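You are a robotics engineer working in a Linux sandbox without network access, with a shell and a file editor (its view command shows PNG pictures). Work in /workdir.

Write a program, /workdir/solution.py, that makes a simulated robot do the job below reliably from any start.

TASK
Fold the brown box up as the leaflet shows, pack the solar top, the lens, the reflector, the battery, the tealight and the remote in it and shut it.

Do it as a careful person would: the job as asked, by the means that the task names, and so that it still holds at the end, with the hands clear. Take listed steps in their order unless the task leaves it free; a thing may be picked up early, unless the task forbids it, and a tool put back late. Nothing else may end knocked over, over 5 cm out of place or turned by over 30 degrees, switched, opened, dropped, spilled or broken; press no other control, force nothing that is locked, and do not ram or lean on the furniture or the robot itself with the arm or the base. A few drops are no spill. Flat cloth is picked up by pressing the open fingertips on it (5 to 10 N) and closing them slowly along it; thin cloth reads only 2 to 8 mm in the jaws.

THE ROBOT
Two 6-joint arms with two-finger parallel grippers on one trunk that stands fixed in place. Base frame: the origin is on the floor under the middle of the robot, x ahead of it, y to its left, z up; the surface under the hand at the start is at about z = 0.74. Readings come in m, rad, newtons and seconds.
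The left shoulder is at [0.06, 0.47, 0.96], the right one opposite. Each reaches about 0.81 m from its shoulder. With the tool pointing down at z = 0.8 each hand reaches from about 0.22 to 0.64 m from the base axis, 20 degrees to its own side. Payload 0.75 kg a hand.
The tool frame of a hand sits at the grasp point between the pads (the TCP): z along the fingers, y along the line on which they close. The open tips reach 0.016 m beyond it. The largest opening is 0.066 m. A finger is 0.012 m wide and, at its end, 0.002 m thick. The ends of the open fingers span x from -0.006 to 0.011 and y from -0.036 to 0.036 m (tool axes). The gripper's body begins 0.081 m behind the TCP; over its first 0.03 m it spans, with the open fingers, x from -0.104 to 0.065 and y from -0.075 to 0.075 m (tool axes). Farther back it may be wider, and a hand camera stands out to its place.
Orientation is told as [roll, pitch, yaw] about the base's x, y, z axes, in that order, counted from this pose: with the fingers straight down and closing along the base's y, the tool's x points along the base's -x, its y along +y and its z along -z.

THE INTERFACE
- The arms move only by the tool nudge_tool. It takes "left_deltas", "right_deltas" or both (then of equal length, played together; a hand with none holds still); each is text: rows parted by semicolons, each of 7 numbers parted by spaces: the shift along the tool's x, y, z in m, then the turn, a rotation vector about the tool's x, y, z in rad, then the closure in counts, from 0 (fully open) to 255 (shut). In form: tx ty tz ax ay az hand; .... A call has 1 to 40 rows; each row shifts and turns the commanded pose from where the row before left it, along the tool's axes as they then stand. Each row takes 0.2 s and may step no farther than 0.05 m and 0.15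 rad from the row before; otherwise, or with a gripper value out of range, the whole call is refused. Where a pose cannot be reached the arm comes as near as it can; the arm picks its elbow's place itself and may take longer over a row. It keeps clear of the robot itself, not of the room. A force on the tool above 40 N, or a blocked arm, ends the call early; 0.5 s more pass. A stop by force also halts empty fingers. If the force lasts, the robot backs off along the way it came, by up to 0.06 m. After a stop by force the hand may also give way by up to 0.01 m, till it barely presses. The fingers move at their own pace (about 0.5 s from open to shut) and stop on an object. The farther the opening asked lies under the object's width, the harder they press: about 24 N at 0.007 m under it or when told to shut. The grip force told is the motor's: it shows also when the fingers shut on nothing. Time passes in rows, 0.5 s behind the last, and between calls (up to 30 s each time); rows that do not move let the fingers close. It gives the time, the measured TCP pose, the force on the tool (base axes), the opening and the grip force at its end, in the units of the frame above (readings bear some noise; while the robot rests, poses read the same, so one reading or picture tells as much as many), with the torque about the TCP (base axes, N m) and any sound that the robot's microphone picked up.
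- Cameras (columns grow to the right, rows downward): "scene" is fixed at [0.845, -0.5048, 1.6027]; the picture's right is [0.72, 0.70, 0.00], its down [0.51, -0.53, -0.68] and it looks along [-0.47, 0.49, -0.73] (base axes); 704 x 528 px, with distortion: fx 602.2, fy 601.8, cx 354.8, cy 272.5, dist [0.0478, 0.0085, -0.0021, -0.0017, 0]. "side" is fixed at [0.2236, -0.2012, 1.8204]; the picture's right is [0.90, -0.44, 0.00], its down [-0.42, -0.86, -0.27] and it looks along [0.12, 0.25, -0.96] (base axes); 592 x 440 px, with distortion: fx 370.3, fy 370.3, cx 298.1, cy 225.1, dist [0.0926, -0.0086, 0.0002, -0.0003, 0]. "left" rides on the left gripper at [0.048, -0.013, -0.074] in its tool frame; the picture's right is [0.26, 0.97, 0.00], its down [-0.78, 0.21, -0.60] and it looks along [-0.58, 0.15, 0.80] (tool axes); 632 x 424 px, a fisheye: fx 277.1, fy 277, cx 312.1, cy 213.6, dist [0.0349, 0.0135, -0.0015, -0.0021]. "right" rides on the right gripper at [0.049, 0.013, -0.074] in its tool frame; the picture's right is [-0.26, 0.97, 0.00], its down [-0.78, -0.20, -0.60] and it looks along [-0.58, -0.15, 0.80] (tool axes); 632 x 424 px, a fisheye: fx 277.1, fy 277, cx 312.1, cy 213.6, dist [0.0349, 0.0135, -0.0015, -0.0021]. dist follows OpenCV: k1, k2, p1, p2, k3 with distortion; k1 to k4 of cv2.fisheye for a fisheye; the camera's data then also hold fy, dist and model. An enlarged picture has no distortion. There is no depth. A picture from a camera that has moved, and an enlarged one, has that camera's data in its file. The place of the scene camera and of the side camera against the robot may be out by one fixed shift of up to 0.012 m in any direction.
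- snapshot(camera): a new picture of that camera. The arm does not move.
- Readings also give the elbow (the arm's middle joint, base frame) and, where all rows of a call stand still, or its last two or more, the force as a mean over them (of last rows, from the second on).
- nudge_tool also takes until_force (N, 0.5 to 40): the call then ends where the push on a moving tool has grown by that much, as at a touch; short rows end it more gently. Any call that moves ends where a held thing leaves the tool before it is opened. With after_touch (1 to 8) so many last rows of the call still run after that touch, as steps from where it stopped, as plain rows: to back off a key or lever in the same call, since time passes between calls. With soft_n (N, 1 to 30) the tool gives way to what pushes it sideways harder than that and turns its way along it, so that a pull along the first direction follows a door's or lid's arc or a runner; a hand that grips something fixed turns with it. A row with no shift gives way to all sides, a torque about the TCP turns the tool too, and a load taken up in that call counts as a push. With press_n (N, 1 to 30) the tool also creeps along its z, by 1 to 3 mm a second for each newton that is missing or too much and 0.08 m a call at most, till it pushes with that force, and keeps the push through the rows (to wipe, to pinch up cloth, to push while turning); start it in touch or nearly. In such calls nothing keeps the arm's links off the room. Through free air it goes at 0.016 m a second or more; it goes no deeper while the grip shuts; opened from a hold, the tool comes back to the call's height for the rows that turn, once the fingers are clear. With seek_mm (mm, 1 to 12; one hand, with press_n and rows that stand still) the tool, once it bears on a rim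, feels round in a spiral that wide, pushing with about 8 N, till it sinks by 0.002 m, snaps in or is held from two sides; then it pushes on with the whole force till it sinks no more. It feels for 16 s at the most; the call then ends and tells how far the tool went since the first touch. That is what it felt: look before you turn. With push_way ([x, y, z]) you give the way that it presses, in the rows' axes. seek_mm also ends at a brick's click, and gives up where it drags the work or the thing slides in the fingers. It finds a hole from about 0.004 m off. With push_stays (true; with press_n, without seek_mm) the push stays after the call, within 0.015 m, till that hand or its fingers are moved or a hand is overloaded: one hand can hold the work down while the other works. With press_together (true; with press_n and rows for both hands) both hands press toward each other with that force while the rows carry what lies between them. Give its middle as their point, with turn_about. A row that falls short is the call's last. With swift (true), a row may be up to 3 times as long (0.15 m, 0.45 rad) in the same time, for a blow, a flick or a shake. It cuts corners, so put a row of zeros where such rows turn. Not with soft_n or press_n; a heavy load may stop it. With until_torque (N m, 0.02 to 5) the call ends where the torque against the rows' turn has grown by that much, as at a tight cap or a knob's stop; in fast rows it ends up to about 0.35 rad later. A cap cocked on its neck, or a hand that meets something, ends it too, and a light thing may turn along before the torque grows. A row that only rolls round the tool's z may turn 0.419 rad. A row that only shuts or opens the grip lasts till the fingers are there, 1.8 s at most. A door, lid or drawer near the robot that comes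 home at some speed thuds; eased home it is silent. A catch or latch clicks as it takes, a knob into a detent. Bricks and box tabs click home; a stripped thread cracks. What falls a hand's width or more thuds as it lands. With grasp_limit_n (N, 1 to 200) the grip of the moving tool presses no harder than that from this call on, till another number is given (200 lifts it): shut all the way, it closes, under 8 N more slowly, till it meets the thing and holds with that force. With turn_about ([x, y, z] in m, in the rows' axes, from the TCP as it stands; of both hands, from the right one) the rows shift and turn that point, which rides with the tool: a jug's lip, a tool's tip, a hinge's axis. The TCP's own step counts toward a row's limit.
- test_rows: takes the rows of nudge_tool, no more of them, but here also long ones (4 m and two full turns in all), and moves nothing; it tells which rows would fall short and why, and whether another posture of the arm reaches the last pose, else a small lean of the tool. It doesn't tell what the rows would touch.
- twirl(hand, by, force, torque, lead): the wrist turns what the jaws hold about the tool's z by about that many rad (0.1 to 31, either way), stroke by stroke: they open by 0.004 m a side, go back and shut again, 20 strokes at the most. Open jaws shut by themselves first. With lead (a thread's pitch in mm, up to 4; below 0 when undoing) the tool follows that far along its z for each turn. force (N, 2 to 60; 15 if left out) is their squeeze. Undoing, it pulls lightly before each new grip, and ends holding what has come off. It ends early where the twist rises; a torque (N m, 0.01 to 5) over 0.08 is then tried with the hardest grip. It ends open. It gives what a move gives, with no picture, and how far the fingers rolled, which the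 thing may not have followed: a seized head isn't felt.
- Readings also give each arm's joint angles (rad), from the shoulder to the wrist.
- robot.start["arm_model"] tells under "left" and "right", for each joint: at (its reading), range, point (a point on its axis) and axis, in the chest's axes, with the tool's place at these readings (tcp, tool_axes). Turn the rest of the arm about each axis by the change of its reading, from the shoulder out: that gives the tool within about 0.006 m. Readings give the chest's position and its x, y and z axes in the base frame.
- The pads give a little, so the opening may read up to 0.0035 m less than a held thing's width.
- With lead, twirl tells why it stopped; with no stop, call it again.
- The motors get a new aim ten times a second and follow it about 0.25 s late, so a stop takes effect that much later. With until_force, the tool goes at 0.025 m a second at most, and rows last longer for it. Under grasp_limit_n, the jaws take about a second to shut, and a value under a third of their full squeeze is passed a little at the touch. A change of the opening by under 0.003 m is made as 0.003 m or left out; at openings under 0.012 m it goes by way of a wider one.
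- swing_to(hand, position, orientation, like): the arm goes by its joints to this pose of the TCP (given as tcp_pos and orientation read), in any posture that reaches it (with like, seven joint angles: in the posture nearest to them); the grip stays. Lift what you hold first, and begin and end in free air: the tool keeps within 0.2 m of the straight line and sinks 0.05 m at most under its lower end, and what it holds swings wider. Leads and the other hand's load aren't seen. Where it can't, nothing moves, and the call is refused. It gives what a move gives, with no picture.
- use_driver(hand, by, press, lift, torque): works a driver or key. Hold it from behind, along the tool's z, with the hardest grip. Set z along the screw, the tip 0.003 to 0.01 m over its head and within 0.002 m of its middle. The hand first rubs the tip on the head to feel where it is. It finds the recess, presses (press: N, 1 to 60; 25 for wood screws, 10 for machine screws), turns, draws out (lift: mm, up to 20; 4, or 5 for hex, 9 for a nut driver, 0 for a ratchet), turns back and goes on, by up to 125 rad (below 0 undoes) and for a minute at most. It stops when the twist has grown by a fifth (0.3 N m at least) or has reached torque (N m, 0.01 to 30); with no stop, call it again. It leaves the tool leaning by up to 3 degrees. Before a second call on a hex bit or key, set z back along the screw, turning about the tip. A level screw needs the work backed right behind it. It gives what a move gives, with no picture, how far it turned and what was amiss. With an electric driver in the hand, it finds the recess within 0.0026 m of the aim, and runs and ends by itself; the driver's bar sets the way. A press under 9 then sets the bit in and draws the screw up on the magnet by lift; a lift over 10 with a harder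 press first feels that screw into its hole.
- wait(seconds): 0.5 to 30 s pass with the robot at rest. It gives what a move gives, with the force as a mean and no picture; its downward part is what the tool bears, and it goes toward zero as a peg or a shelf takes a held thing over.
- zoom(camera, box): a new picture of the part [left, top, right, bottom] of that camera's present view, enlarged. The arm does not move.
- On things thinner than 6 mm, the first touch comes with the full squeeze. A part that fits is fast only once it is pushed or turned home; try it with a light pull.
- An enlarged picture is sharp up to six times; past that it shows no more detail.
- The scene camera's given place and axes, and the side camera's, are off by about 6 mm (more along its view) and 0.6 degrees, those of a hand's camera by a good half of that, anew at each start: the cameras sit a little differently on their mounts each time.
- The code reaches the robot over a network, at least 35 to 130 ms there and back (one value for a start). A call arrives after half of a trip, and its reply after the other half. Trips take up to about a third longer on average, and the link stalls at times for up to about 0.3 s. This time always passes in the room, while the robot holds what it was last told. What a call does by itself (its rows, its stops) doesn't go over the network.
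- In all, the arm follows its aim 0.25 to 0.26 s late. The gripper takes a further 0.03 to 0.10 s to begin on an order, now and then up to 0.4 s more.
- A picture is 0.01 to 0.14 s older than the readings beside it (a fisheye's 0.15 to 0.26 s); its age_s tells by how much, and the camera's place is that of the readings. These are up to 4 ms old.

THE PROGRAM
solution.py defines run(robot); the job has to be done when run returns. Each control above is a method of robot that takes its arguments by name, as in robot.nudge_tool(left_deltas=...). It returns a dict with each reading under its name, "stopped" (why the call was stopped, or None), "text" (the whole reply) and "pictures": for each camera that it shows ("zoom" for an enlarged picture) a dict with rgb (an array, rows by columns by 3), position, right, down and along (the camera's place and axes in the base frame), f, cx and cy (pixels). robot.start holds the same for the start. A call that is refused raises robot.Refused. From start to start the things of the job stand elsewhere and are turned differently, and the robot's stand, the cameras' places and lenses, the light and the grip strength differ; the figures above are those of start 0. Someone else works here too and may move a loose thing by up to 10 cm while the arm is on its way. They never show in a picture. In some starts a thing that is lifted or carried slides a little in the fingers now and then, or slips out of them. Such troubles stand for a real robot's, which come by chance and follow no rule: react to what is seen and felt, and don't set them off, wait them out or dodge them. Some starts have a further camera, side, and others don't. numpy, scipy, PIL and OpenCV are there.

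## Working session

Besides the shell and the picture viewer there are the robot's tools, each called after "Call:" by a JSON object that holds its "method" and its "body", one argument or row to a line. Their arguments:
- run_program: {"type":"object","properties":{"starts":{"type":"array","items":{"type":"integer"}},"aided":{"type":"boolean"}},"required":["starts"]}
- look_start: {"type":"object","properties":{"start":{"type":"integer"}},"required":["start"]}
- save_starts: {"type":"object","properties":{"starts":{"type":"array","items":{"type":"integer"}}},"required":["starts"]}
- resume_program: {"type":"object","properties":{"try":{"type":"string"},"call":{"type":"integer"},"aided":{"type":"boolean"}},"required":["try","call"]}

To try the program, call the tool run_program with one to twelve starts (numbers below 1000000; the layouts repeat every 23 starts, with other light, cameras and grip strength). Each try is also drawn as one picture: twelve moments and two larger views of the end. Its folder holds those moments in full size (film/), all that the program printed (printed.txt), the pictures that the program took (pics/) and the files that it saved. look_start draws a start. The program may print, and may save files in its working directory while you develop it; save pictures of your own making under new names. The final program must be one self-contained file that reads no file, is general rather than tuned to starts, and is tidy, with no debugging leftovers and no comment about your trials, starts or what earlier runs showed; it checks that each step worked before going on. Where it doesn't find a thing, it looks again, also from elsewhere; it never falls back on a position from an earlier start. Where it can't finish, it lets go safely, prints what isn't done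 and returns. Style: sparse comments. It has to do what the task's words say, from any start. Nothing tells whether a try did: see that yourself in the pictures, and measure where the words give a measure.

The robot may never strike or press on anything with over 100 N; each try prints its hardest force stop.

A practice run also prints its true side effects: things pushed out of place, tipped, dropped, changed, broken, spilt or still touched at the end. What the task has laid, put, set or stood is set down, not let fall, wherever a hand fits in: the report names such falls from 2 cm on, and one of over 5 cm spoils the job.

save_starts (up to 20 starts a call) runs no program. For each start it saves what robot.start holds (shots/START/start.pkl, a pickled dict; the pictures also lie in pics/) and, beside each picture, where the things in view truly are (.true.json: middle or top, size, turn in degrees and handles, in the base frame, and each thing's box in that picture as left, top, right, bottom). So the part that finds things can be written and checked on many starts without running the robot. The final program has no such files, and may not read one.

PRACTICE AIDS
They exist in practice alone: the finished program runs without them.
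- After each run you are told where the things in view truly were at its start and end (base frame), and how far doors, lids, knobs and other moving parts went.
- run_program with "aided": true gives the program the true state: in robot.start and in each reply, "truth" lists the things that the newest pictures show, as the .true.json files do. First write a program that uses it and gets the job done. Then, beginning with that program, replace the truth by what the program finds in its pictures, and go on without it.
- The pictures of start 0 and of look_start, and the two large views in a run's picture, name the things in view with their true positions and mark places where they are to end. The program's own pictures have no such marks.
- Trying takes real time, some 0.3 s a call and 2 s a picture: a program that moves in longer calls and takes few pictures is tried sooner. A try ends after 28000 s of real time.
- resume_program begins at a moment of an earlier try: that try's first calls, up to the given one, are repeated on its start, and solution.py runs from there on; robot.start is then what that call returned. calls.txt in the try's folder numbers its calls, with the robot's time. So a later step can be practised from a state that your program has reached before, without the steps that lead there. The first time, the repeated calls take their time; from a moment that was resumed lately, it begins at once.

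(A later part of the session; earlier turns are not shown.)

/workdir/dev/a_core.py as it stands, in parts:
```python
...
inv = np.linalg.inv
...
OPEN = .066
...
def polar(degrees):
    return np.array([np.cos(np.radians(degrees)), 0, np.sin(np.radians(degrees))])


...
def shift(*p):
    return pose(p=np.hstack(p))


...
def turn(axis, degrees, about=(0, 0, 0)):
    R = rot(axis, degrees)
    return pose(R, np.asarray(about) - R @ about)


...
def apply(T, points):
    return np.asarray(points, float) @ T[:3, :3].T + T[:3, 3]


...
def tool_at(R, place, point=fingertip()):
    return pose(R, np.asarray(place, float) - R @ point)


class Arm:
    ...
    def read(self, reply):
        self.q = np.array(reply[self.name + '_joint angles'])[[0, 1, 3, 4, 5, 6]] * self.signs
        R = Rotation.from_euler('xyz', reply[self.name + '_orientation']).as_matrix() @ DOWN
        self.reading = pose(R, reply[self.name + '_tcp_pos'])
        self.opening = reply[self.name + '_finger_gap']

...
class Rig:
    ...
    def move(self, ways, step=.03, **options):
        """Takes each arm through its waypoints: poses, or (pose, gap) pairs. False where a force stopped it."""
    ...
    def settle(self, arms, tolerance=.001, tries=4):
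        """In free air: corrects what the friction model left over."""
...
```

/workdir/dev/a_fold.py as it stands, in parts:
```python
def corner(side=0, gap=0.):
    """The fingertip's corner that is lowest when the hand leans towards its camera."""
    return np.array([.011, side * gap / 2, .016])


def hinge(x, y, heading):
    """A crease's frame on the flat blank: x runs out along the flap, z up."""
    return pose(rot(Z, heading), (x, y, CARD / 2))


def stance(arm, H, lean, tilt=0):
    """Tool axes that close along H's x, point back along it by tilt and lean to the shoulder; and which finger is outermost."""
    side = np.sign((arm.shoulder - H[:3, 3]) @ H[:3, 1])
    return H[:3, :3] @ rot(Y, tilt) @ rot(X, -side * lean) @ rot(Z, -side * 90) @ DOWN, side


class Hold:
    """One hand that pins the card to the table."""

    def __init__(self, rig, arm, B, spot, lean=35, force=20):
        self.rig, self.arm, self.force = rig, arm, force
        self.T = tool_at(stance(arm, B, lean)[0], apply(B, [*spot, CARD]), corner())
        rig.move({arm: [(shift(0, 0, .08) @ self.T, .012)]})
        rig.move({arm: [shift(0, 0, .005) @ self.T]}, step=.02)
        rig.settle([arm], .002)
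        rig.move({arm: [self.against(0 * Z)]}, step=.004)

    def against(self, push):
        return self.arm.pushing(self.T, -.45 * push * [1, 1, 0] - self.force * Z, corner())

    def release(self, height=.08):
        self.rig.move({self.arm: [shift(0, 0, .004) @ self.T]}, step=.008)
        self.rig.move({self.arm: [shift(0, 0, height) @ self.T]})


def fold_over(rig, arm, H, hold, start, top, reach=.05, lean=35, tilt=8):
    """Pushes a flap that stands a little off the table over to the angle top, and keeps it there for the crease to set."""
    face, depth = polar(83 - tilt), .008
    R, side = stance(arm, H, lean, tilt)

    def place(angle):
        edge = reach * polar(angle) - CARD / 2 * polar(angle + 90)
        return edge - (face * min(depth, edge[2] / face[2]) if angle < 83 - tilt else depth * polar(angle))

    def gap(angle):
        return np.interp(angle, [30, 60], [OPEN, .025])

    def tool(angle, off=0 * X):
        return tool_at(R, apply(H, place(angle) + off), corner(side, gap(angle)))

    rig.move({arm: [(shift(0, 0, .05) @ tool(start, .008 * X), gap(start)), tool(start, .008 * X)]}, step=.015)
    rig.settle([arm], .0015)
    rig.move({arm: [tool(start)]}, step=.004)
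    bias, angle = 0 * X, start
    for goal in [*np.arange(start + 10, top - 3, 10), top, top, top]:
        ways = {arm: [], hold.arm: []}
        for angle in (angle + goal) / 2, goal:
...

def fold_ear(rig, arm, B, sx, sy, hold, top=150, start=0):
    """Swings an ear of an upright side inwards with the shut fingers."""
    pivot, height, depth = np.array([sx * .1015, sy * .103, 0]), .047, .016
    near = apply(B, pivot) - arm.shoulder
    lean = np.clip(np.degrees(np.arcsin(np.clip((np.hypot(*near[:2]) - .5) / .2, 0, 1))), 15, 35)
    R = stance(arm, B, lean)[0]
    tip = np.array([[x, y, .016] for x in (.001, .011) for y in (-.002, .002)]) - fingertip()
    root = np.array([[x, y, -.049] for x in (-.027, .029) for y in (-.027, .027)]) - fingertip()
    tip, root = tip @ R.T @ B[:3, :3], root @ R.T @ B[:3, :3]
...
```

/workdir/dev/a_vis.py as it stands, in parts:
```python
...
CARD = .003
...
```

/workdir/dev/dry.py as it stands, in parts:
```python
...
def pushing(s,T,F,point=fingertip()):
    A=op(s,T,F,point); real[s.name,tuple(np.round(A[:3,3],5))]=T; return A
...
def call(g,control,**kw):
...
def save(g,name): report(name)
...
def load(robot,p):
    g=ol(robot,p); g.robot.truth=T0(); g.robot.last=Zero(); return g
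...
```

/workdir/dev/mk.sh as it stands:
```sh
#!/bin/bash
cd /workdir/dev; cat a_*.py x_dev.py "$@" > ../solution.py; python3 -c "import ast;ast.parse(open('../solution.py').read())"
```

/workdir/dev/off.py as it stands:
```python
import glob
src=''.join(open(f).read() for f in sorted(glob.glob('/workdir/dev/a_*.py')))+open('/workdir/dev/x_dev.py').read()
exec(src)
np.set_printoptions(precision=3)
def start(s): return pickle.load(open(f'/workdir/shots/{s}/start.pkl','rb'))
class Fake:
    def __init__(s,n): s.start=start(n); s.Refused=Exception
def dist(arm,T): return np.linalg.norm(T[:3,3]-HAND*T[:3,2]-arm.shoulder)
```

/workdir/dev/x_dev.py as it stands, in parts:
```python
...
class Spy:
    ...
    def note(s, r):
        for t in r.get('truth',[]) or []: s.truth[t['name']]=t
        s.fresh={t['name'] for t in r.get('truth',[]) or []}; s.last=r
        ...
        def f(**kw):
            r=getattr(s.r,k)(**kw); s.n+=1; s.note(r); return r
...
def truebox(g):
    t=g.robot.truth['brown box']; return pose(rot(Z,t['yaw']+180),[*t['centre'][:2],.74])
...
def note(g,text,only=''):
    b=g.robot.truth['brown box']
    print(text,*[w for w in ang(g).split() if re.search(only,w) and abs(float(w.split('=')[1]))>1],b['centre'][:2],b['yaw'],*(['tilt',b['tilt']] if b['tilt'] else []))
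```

```bash
cd /workdir/dev
python3 - <<'EOF'
s=open('a_fold.py').read()
s=s[:s.index('def fold_ear')]+'''def finger_hull(R, side, gap, depth):
    """Corners of the part of a finger that lies less than depth above its tip, from the tip."""
    tip = (np.array([[x, side * (gap / 2 + y), .016] for x in (.001, .011) for y in (0, .002)]) - corner(side, gap)) @ R.T
    root = (np.array([[x, side * (gap / 2 + y), -.049] for x in (-.027, .029) for y in (.008, .027)]) - corner(side, gap)) @ R.T
    return np.vstack([tip, tip + (root - tip) * ((depth - tip[:, 2:]) / (root - tip)[:, 2:])])


def fold_ear(rig, arm, B, sx, sy, top=155, start=-10):
    """Swings an ear of an upright side inwards, pushing low on it so that the side stays up."""
    pivot = np.array([sx * .1015, sy * .103, 0])
    R, side = stance(arm, B @ hinge(*pivot[:2], 90 - 90 * sx), 25)
    point = corner(side, OPEN)

    def push(angle):
        return np.array([-sx * np.cos(np.radians(angle)), -sy * np.sin(np.radians(angle)), 0])

    def place(angle, clear=0):
        along = np.array([-sx * np.sin(np.radians(angle)), sy * np.cos(np.radians(angle)), 0])
        height = np.interp(angle, [60, 120], [.012, .028])
        hull = finger_hull(B[:3, :3].T @ R, side, OPEN, .048 - height)
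        reaches = hull @ push(angle)
        touch = np.average(hull, 0, np.exp(reaches / .002))
        return pivot + (.043 - touch @ along) * along - (reaches.max() + CARD / 2 + clear) * push(angle) + height * Z

    def tool(angle, clear=0, off=0 * X):
        return tool_at(R, apply(B, place(angle, clear) + off), point)

    rig.move({arm: [(shift(0, 0, .06) @ tool(start, .008), OPEN), tool(start, .008)]}, step=.015)
    rig.settle([arm], .002)
    bias, angle = 0 * X, start
    for goal in [*np.arange(start + 30, top - 5, 30), top, top, top]:
        angles = np.linspace(angle, goal, 4)[1:]
        rig.move({arm: [arm.pushing(tool(a, 0, bias), B[:3, :3] @ push(a) * np.clip(a / 20, 0, 2), point) for a in angles]}, step=.006)
        angle = goal
        if goal == top:
            rig.call('wait', seconds=3)
        miss = apply(inv(B) @ arm.now, point) - place(angle)
        bias = bias - .6 * miss
        note(rig, f' a {angle} e {1000*miss}', ('N' if sx<0 else 'F')+'('+('f' if sy>0 else 'b')+'ear|side)')
        if np.linalg.norm(miss) > .01:
            break
    back = [tool(a) for a in np.arange(angle, 80, -10)] + [tool(80, .004)]
    rig.move({arm: back + [shift(0, 0, .06) @ back[-1]]}, step=.01)
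'''
open('a_fold.py','w').write(s)
EOF
cat > x12.py <<'EOF'
def run(robot):
    g=load(robot,'032_start7/sides'); L,R=g.left,g.right; g.call('wait',seconds=.5); y=-.005
    B=truebox(g); hold=Hold(g,R,B,(0,-.08),30,15)
    fold_ear(g,L,truebox(g),-1,1); note(g,'ear'); fold_ear(g,L,truebox(g),1,1); note(g,'ear'); hold.release(.09); save(g,'fears')
    g.move({R:[shift(0,-.1,0)@R.goal]})
    B=truebox(g); hold=Hold(g,L,B,(0,.08),30,15)
    fold_ear(g,R,truebox(g),-1,-1); note(g,'ear'); fold_ear(g,R,truebox(g),1,-1); note(g,'ear'); hold.release(.09); save(g,'ears')
EOF
python3 dry.py x12.py .405,-.097,-1 && ./mk.sh x12.py
```

```text
fears 32 calls: hands=0.047 l.bodyz=0.071 l.fingerz=0.018 l.joint=0.224 l.leaflet=0.081 l.q4=0.417 l.reach=0.035 l.xmin=0.248 r.bodyz=0.054 r.fingerz=0.009 r.joint=0.581 r.leaflet=0.166 r.q4=0.556 r.reach=0.122 r.xmin=0.326
ears 32 calls: hands=0.047 l.bodyz=0.054 l.fingerz=0.009 l.joint=0.287 l.leaflet=0.162 l.q4=0.587 l.reach=0.077 l.xmin=0.331 r.bodyz=0.071 r.fingerz=0.018 r.joint=0.520 r.leaflet=0.086 r.q4=0.433 r.reach=0.151 r.xmin=0.242
```

Call:
{"method": "resume_program", "body": {
  "try": "032_start7",
  "call": 176,
  "aided": true
}}

```text
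start 7: the program ran to its end; ended at 434 s after 75 calls; force stops 0; side effects: none; picture: runs/033_start7/film.png
truly, at the start (base frame, m): brown box middle [0.462, -0.051, 0.741], turned -179.0 degrees; solar top middle [0.328, 0.237, 0.75], turned 12.0 degrees; brown box inside top [0.462, -0.053, 0.743], turned -179.0 degrees; lens middle [0.311, 0.319, 0.751], turned 13.0 degrees; reflector middle [0.423, 0.219, 0.752], turned 0.0 degrees; battery middle [0.46, 0.361, 0.748], turned 7.0 degrees; tealight middle [0.532, 0.234, 0.753], turned 45.0 degrees; remote middle [0.632, 0.242, 0.748], turned 14.0 degrees; brown box right front ear middle [0.332, 0.079, 0.741], turned to -0.0 degrees (shut 90.0, open 0.0); brown box right side middle [0.335, -0.054, 0.741], turned to 0.0 degrees (shut 90.0, open 0.0); brown box inner wall middle [0.458, 0.138, 0.741], turned to 0.0 degrees (shut 90.0, open 0.0); brown box wall top middle [0.459, 0.11, 0.741], turned to -0.0 degrees (shut 90.0, open 0.0); brown box front wall middle [0.459, 0.081, 0.741], turned to -0.0 degrees (shut 90.0, open 0.0); brown box right back ear middle [0.337, -0.185, 0.741], turned to 0.0 degrees (shut 90.0, open 0.0); brown box left front ear middle [0.586, 0.084, 0.741], turned to -0.0 degrees (shut 90.0, open 0.0); brown box back wall middle [0.464, -0.184, 0.741], turned to -0.0 degrees (shut 90.0, open 0.0)
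truly, at the end (base frame, m): brown box middle [0.407, -0.098, 0.741], turned 179.0 degrees; solar top middle [0.328, 0.237, 0.75], turned 12.0 degrees; brown box inside top [0.407, -0.1, 0.743], turned 179.0 degrees; lens middle [0.311, 0.319, 0.751], turned 13.0 degrees; reflector middle [0.423, 0.219, 0.752], turned 0.0 degrees; battery middle [0.46, 0.361, 0.748], turned 7.0 degrees; tealight middle [0.532, 0.234, 0.753], turned 45.0 degrees; remote middle [0.632, 0.242, 0.748], turned 14.0 degrees; brown box back wall middle [0.406, -0.23, 0.741], turned to 0.0 degrees (shut 90.0, open 0.0); brown box right front ear middle [0.329, 0.008, 0.773], turned to 86.9 degrees (shut 90.0, open 0.0); brown box left front ear middle [0.494, 0.007, 0.777], turned to 84.8 degrees (shut 90.0, open 0.0); brown box left back ear middle [0.521, -0.23, 0.763], turned to -7.5 degrees (shut 90.0, open 0.0); brown box front wall middle [0.408, 0.034, 0.742], turned to 0.2 degrees (shut 90.0, open 0.0); brown box right back ear middle [0.326, -0.202, 0.773], turned to 86.5 degrees (shut 90.0, open 0.0); brown box wall top middle [0.409, 0.063, 0.742], turned to 0.1 degrees (shut 90.0, open 0.0); brown box inner wall middle [0.409, 0.092, 0.742], turned to 0.0 degrees (shut 90.0, open 0.0)
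truly, parts that move: brown box right front ear turns from 90 (shut) to 0 (open) degrees: -0 at the start, -15.5 to 147.6 on the way, 86.9 at the end; brown box right side turns from 90 (shut) to 0 (open) degrees: 0 at the start, 0 to 141.9 on the way, 76.6 at the end; brown box inner wall turns from 90 (shut) to 0 (open) degrees: 0 at the start, 0 to 0 on the way, 0 at the end; brown box wall top turns from 90 (shut) to 0 (open) degrees: -0 at the start, -0 to 0.2 on the way, 0.1 at the end; brown box front wall turns from 90 (shut) to 0 (open) degrees: -0 at the start, -0 to 0.7 on the way, 0.2 at the end; brown box right back ear turns from 90 (shut) to 0 (open) degrees: 0 at the start, -15.4 to 147.9 on the way, 86.5 at the end; brown box left front ear turns from 90 (shut) to 0 (open) degrees: -0 at the start, -22.7 to 145.9 on the way, 84.8 at the end; brown box back wall turns from 90 (shut) to 0 (open) degrees: -0 at the start, -0 to 0.1 on the way, 0 at the end
 a 20 e [-1.4 -1.7  1.5] Nside=84.3 Nfear=23.7 [0.405, -0.097] 179.0
 a 50 e [ 3.2 -0.4  2.2] Nside=84.4 Nfear=57.8 [0.405, -0.097] 179.0
 a 80 e [ 2.1 -0.3  1.4] Nside=84.3 Nfear=84.7 [0.405, -0.097] 179.0
 a 110 e [-1.4 -0.2  0.6] Nside=81.2 Nfear=111.2 [0.405, -0.097] 179.0
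 a 140 e [-2.8  0.6 -1.1] Nside=77.7 Nfear=137.0 [0.405, -0.097] 179.0
 a 155 e [ 0.6 -1.1 -0.4] Nside=77.0 Nfear=146.7 [0.405, -0.097] 179.0
 a 155 e [-1.7  2.1 -2.8] Nside=75.1 Nfear=147.1 [0.405, -0.097] 179.0
 a 155 e [-0.5  0.4  0.7] Nside=74.6 Nfear=145.5 [0.405, -0.097] 179.0
ear Nside=74.6 Nbear=-3.8 Fbear=-8.9 Nfear=87.0 [0.405, -0.097] 179.0
 a 20 e [ 0.9 -0.1 -0. ] Ffear=22.8 [0.405, -0.097] 179.0
 a 50 e [-1.6 -1.1 -0.9] Ffear=57.2 [0.405, -0.097] 179.0
 a 80 e [-0.7 -3.1  3.2] Ffear=87.4 [0.405, -0.097] 179.0
 a 110 e [ 3.3 -2.4  6.7] Ffear=111.8 [0.405, -0.097] 179.0
 a 140 e [2.7 2.1 2.3] Fside=79.9 Ffear=132.2 [0.405, -0.097] 179.0
 a 155 e [2.9 2.1 1.3] Fside=78.9 Ffear=145.9 [0.405, -0.097] 179.0
 a 155 e [-0.2  2.3 -4.7] Fside=78.7 Ffear=144.2 [0.406, -0.097] 179.0
 a 155 e [-0.6 -0.7  1.1] Fside=76.6 Ffear=143.4 [0.406, -0.097] 179.0
ear Nbear=-3.8 Fbear=-8.9 Nfear=87.0 Ffear=84.9 [0.406, -0.097] 179.0
saved fears call 213
 a 20 e [-2.   3.2  0.2] Nside=83.8 Nbear=22.0 [0.406, -0.097] 179.0
 a 50 e [ 1.5  0.8 -0. ] Nside=84.1 Nbear=56.1 [0.406, -0.097] 179.0
 a 80 e [ 0.4 -0.7 -0.2] Nside=83.3 Nbear=83.7 [0.406, -0.097] 179.0
 a 110 e [-2.   0.9  0.9] Nside=81.6 Nbear=112.4 [0.406, -0.097] 179.0
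 a 140 e [-2.2 -0.8 -1. ] Nside=79.3 Nbear=135.6 [0.406, -0.097] 179.0
 a 155 e [-1.9 -0.4 -1. ] Nside=77.9 Nbear=147.6 [0.406, -0.097] 179.0
 a 155 e [1.6 1.5 1.4] Nside=77.8 Nbear=145.3 [0.406, -0.097] 179.0
 a 155 e [-0.7  0.2 -0.2] Nside=76.6 Nbear=146.1 [0.406, -0.097] 179.0
ear Nside=76.6 Nbear=86.6 Nfear=86.9 Ffear=84.8 [0.406, -0.097] 179.0
 a 20 e [-1.7 -3.6 -4.4] Fbear=-7.4 [0.407, -0.097] 179.0
 a 50 e [-2.3  1.5 -1. ] Fbear=-7.4 [0.407, -0.097] 179.0
 a 80 e [0.5 1.8 0.5] Fbear=-7.4 [0.407, -0.097] 179.0
 a 110 e [ 1.7 -0.6  2.5] Fbear=-7.4 [0.407, -0.098] 179.0
 a 140 e [ 4.8 -1.4  3. ] Fside=65.4 Fbear=-7.4 [0.407, -0.098] 179.0
 a 155 e [ 3.2 -1.1  2.2] Fside=65.4 Fbear=-7.4 [0.407, -0.098] 179.0
 a 155 e [-2.1 -2.8 -3.1] Fside=65.4 Fbear=-7.4 [0.407, -0.098] 179.0
 a 155 e [ 1.7 -0.2  1.4] Fside=65.4 Fbear=-7.5 [0.407, -0.098] 179.0
ear Nbear=86.5 Fbear=-7.5 Nfear=86.9 Ffear=84.8 [0.407, -0.098] 179.0
saved ears call 251
```

```bash
cd /workdir/dev
python3 - <<'EOF'
s=open('a_fold.py').read()
a=s.index('class Hold'); b=s.index('def finger_hull')
s=s[:a]+'''class Hold:
    """One hand that pins the card to the table."""

    def __init__(self, rig, arm, B, spot, lean=35, force=20, hover=.005):
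        self.rig, self.arm, self.force, self.hover = rig, arm, force, hover
        self.T = tool_at(stance(arm, B, lean)[0], apply(B, [*spot, CARD]), corner())
        rig.move({arm: [(shift(0, 0, .09) @ self.T, .012)]})
        rig.move({arm: [shift(0, 0, hover) @ self.T]}, step=.02)
        rig.settle([arm], .002)

    def against(self, push):
        return self.arm.pushing(self.T, -.45 * push * [1, 1, 0] - self.force * Z, corner())

    def press(self):
        self.rig.move({self.arm: [self.against(0 * Z)]}, step=.005)
        return self

    def release(self, height=.09):
        self.rig.move({self.arm: [shift(0, 0, self.hover) @ self.T]}, step=.008)
        self.rig.move({self.arm: [shift(0, 0, height) @ self.T]})


class Fold:
    """One hand that pushes a flap over, from where its rim stands a little off the table."""

    def __init__(self, rig, arm, H, reach, start, shut=False, lean=35):
        self.rig, self.arm, self.H, self.reach, self.start, self.shut = rig, arm, H, reach, start, shut
        if shut:
            self.R, self.side = stance(arm, H @ turn(Z, 90), lean)[0], 0
            self.slope, self.depth, self.floor = 110 - lean, .011, .01 * np.sin(np.radians(lean))
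        else:
            self.R, self.side = stance(arm, H, lean, 8)
            self.slope, self.depth, self.floor = 75, .008, 0
        outside = self.tool(start, .008 * X)
        rig.move({arm: [(shift(0, 0, .09) @ outside, self.gap(start))]})
        rig.move({arm: [outside]}, step=.015)
        rig.settle([arm], .0015)
        rig.move({arm: [self.tool(start)]}, step=.004)

    def gap(self, angle):
        return 0 if self.shut else np.interp(angle, [30, 60], [OPEN, .025])

    def point(self, angle):
        return corner(self.side, self.gap(angle)) - self.shut * np.interp(angle, [120, 135], [.01, 0]) * X

    def place(self, angle):
        edge, face = self.reach * polar(angle) - CARD / 2 * polar(angle + 90), polar(max(angle, self.slope))
        return edge - face * min(self.depth, (edge[2] - self.floor) / face[2])

    def tool(self, angle, off=0 * X):
        return tool_at(self.R, apply(self.H, self.place(angle) + off), self.point(angle))

    def push(self, hold, top):
        rig, arm, bias, angle = self.rig, self.arm, 0 * X, self.start
        for goal in [*np.arange(angle + 2, top - 3, 10), top, top, top]:
            ways = {arm: [], hold.arm: []}
            for angle in (angle + goal) / 2, goal:
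                way = polar(max(angle + 90, 160))
                force = self.H[:3, :3] @ way * min(2.5 + .135 * angle, 7) / (way @ polar(angle + 90))
                ways[arm].append((arm.pushing(self.tool(angle, bias), force, self.point(angle)), self.gap(angle)))
                ways[hold.arm].append(hold.against(force))
            if not rig.move(ways, step=.005):
                break
            if goal == top:
                rig.call('wait', seconds=4)
            miss = apply(inv(self.H) @ arm.now, self.point(angle)) - self.place(angle)
            bias = bias - .6 * miss
            note(rig, f' a {angle} e {1000*miss@polar(angle):.1f} {1000*miss@polar(angle+90):.1f} b {1000*bias@polar(angle):.1f} {1000*bias@polar(angle+90):.1f}', WATCH)
        back = [self.tool(a) for a in np.arange(angle, .5 * top, -10)] + [self.tool(.5 * top, .008 * X)]
        rig.move({arm: back + [shift(0, 0, .05) @ back[-1]], hold.arm: [hold.against(0 * Z)]}, step=.008)


def tip_up(rig, arm, B, sy, top=42):
    """Takes the near side and tips the tray about the crease of the wall that the other hand pins, which then stays a little raised."""
    T = tool_at(stance(arm, B, 25)[0], apply(B, [-.1015, -sy * .065, .028]))
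    rig.move({arm: [(shift(0, 0, .07) @ T, .03)]})
    rig.move({arm: [T]}, step=.015)
    rig.settle([arm], .002)
    rig.move({arm: [(T, 0), T, T]})

    def tipped(angle):
        return B @ turn(X, -sy * angle, [0, sy * .1065, CARD / 2]) @ inv(B) @ T

    rig.move({arm: [arm.pushing(tipped(a), 2 * Z) for a in np.linspace(0, top, 8)]}, step=.012)
    rig.call('wait', seconds=6)
    note(rig, f'tipped gap {1000*arm.opening:.1f}', 'wall|side')
    rig.move({arm: [tipped(a) for a in np.linspace(top, 10, 6)]}, step=.012)
    rig.move({arm: [(tipped(10), .03), tipped(10), shift(0, 0, .06) @ tipped(10)]})


'''+s[b:]
s=s.replace("top=155, start=-10","top=158, start=-25").replace("np.arange(start + 30, top - 5, 30)","np.arange(20, top - 5, 30)")
open('a_fold.py','w').write(s)
EOF
cat > x13.py <<'EOF'
WATCH='side'
def run(robot):
    global WATCH, note
    g=load(robot,'029_start7/two'); L,R=g.left,g.right; g.call('wait',seconds=.5); y=-.005
    loud=note; note=lambda g,t,o='': loud(g,t,o) if re.search(r' a 1[56]\d',t) or not t.startswith(' a') else 0
    B=truebox(g); hold=Hold(g,L,B,(-.07,y),35,20).press()
    Fold(g,R,B@hinge(.1015,y,0),.05,12).push(hold,162); hold.release(); note(g,'far')
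    B=truebox(g); hold=Hold(g,R,B,(.06,y-.01),30,20).press()
    Fold(g,L,B@hinge(-.1015,y,180),.05,12).push(hold,162); hold.release(); note(g,'near'); save(g,'sides')
    note=lambda g,t,o='': loud(g,t,o) if not t.startswith(' a') else 0
    B=truebox(g); hold=Hold(g,R,B,(0,-.08),30,15).press()
    fold_ear(g,L,truebox(g),-1,1); fold_ear(g,L,truebox(g),1,1); note(g,'ear'); hold.release()
    g.move({R:[shift(0,-.1,0)@R.goal]})
    B=truebox(g); hold=Hold(g,L,B,(0,.08),30,15).press()
    fold_ear(g,R,truebox(g),-1,-1); fold_ear(g,R,truebox(g),1,-1); note(g,'ear'); hold.release(); save(g,'ears')
    note=loud; WATCH='fwall|top|inner'
    B=truebox(g); hold=Hold(g,L,B,(0,.14),35,20).press(); tip_up(g,R,B,1); hold.release(); note(g,'tip'); save(g,'tip')
    B=truebox(g); f=Fold(g,L,B@shift(0,0,.002)@hinge(-.045,.161,90),.0525,20,True,38); note(g,'under',WATCH)
    hold=Hold(g,R,B,(.02,.13),40,20,.01); f.push(hold,135); hold.release(); note(g,'mid'); save(g,'mid')
EOF
python3 dry.py x13.py .402,-.096,-1 && ./mk.sh x13.py
```

```text
end 8 calls: hands=0.069 l.bodyz=0.046 l.fingerz=0.008 l.joint=0.217 l.leaflet=0.233 l.q4=0.420 l.reach=0.069 l.xmin=0.216 r.bodyz=0.049 r.fingerz=0.007 r.joint=0.183 r.leaflet=0.028 r.q4=0.890 r.reach=0.050 r.xmin=0.451
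Traceback (most recent call last):
  File "/workdir/dev/dry.py", line 49, in <module>
    with contextlib.redirect_stdout(io.StringIO()): run(Fake(7))
                                                    ~~~^^^^^^^^^
  File "<string>", line 7, in run
  File "<string>", line 317, in push
NameError: name 'WATCH' is not defined
```

```bash
cd /workdir; ls dev; wc -l dev/*.py
```

```text
a_core.py
a_fold.py
a_vis.py
an7.py
an8.py
an_cal.py
an_cal2.py
an_cal3.py
an_id.py
an_id2.py
an_id3.py
an_k.py
armlog.pkl
dry.py
e1.py
e2.py
e3.py
e4.py
e5.py
e6.py
e7.py
e_cal.py
e_cal2.py
e_fing.py
e_id.py
fit0.py
geo0.py
lib0.py
lib1.py
mk.sh
off.py
t1.py
vis.py
x1.py
x10.py
x11.py
x12.py
x13.py
x2.py
x3.py
x4.py
x5.py
x6.py
x7.py
x8.py
x9.py
x_dev.py
  231 dev/a_core.py
  151 dev/a_fold.py
  113 dev/a_vis.py
   27 dev/an7.py
   15 dev/an8.py
   17 dev/an_cal.py
   41 dev/an_cal2.py
   49 dev/an_cal3.py
   25 dev/an_id.py
    8 dev/an_id2.py
   20 dev/an_id3.py
   19 dev/an_k.py
   50 dev/dry.py
   11 dev/e1.py
   20 dev/e2.py
   16 dev/e3.py
   15 dev/e4.py
   22 dev/e5.py
   22 dev/e6.py
   23 dev/e7.py
   20 dev/e_cal.py
   19 dev/e_cal2.py
   22 dev/e_fing.py
   25 dev/e_id.py
   69 dev/fit0.py
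   19 dev/geo0.py
   67 dev/lib0.py
   86 dev/lib1.py
    8 dev/off.py
   10 dev/t1.py
   29 dev/vis.py
   11 dev/x1.py
   71 dev/x10.py
   28 dev/x11.py
    7 dev/x12.py
   19 dev/x13.py
   25 dev/x2.py
   27 dev/x3.py
   24 dev/x4.py
   17 dev/x5.py
   26 dev/x6.py
   18 dev/x7.py
   50 dev/x8.py
   31 dev/x9.py
   77 dev/x_dev.py
 1700 total
```

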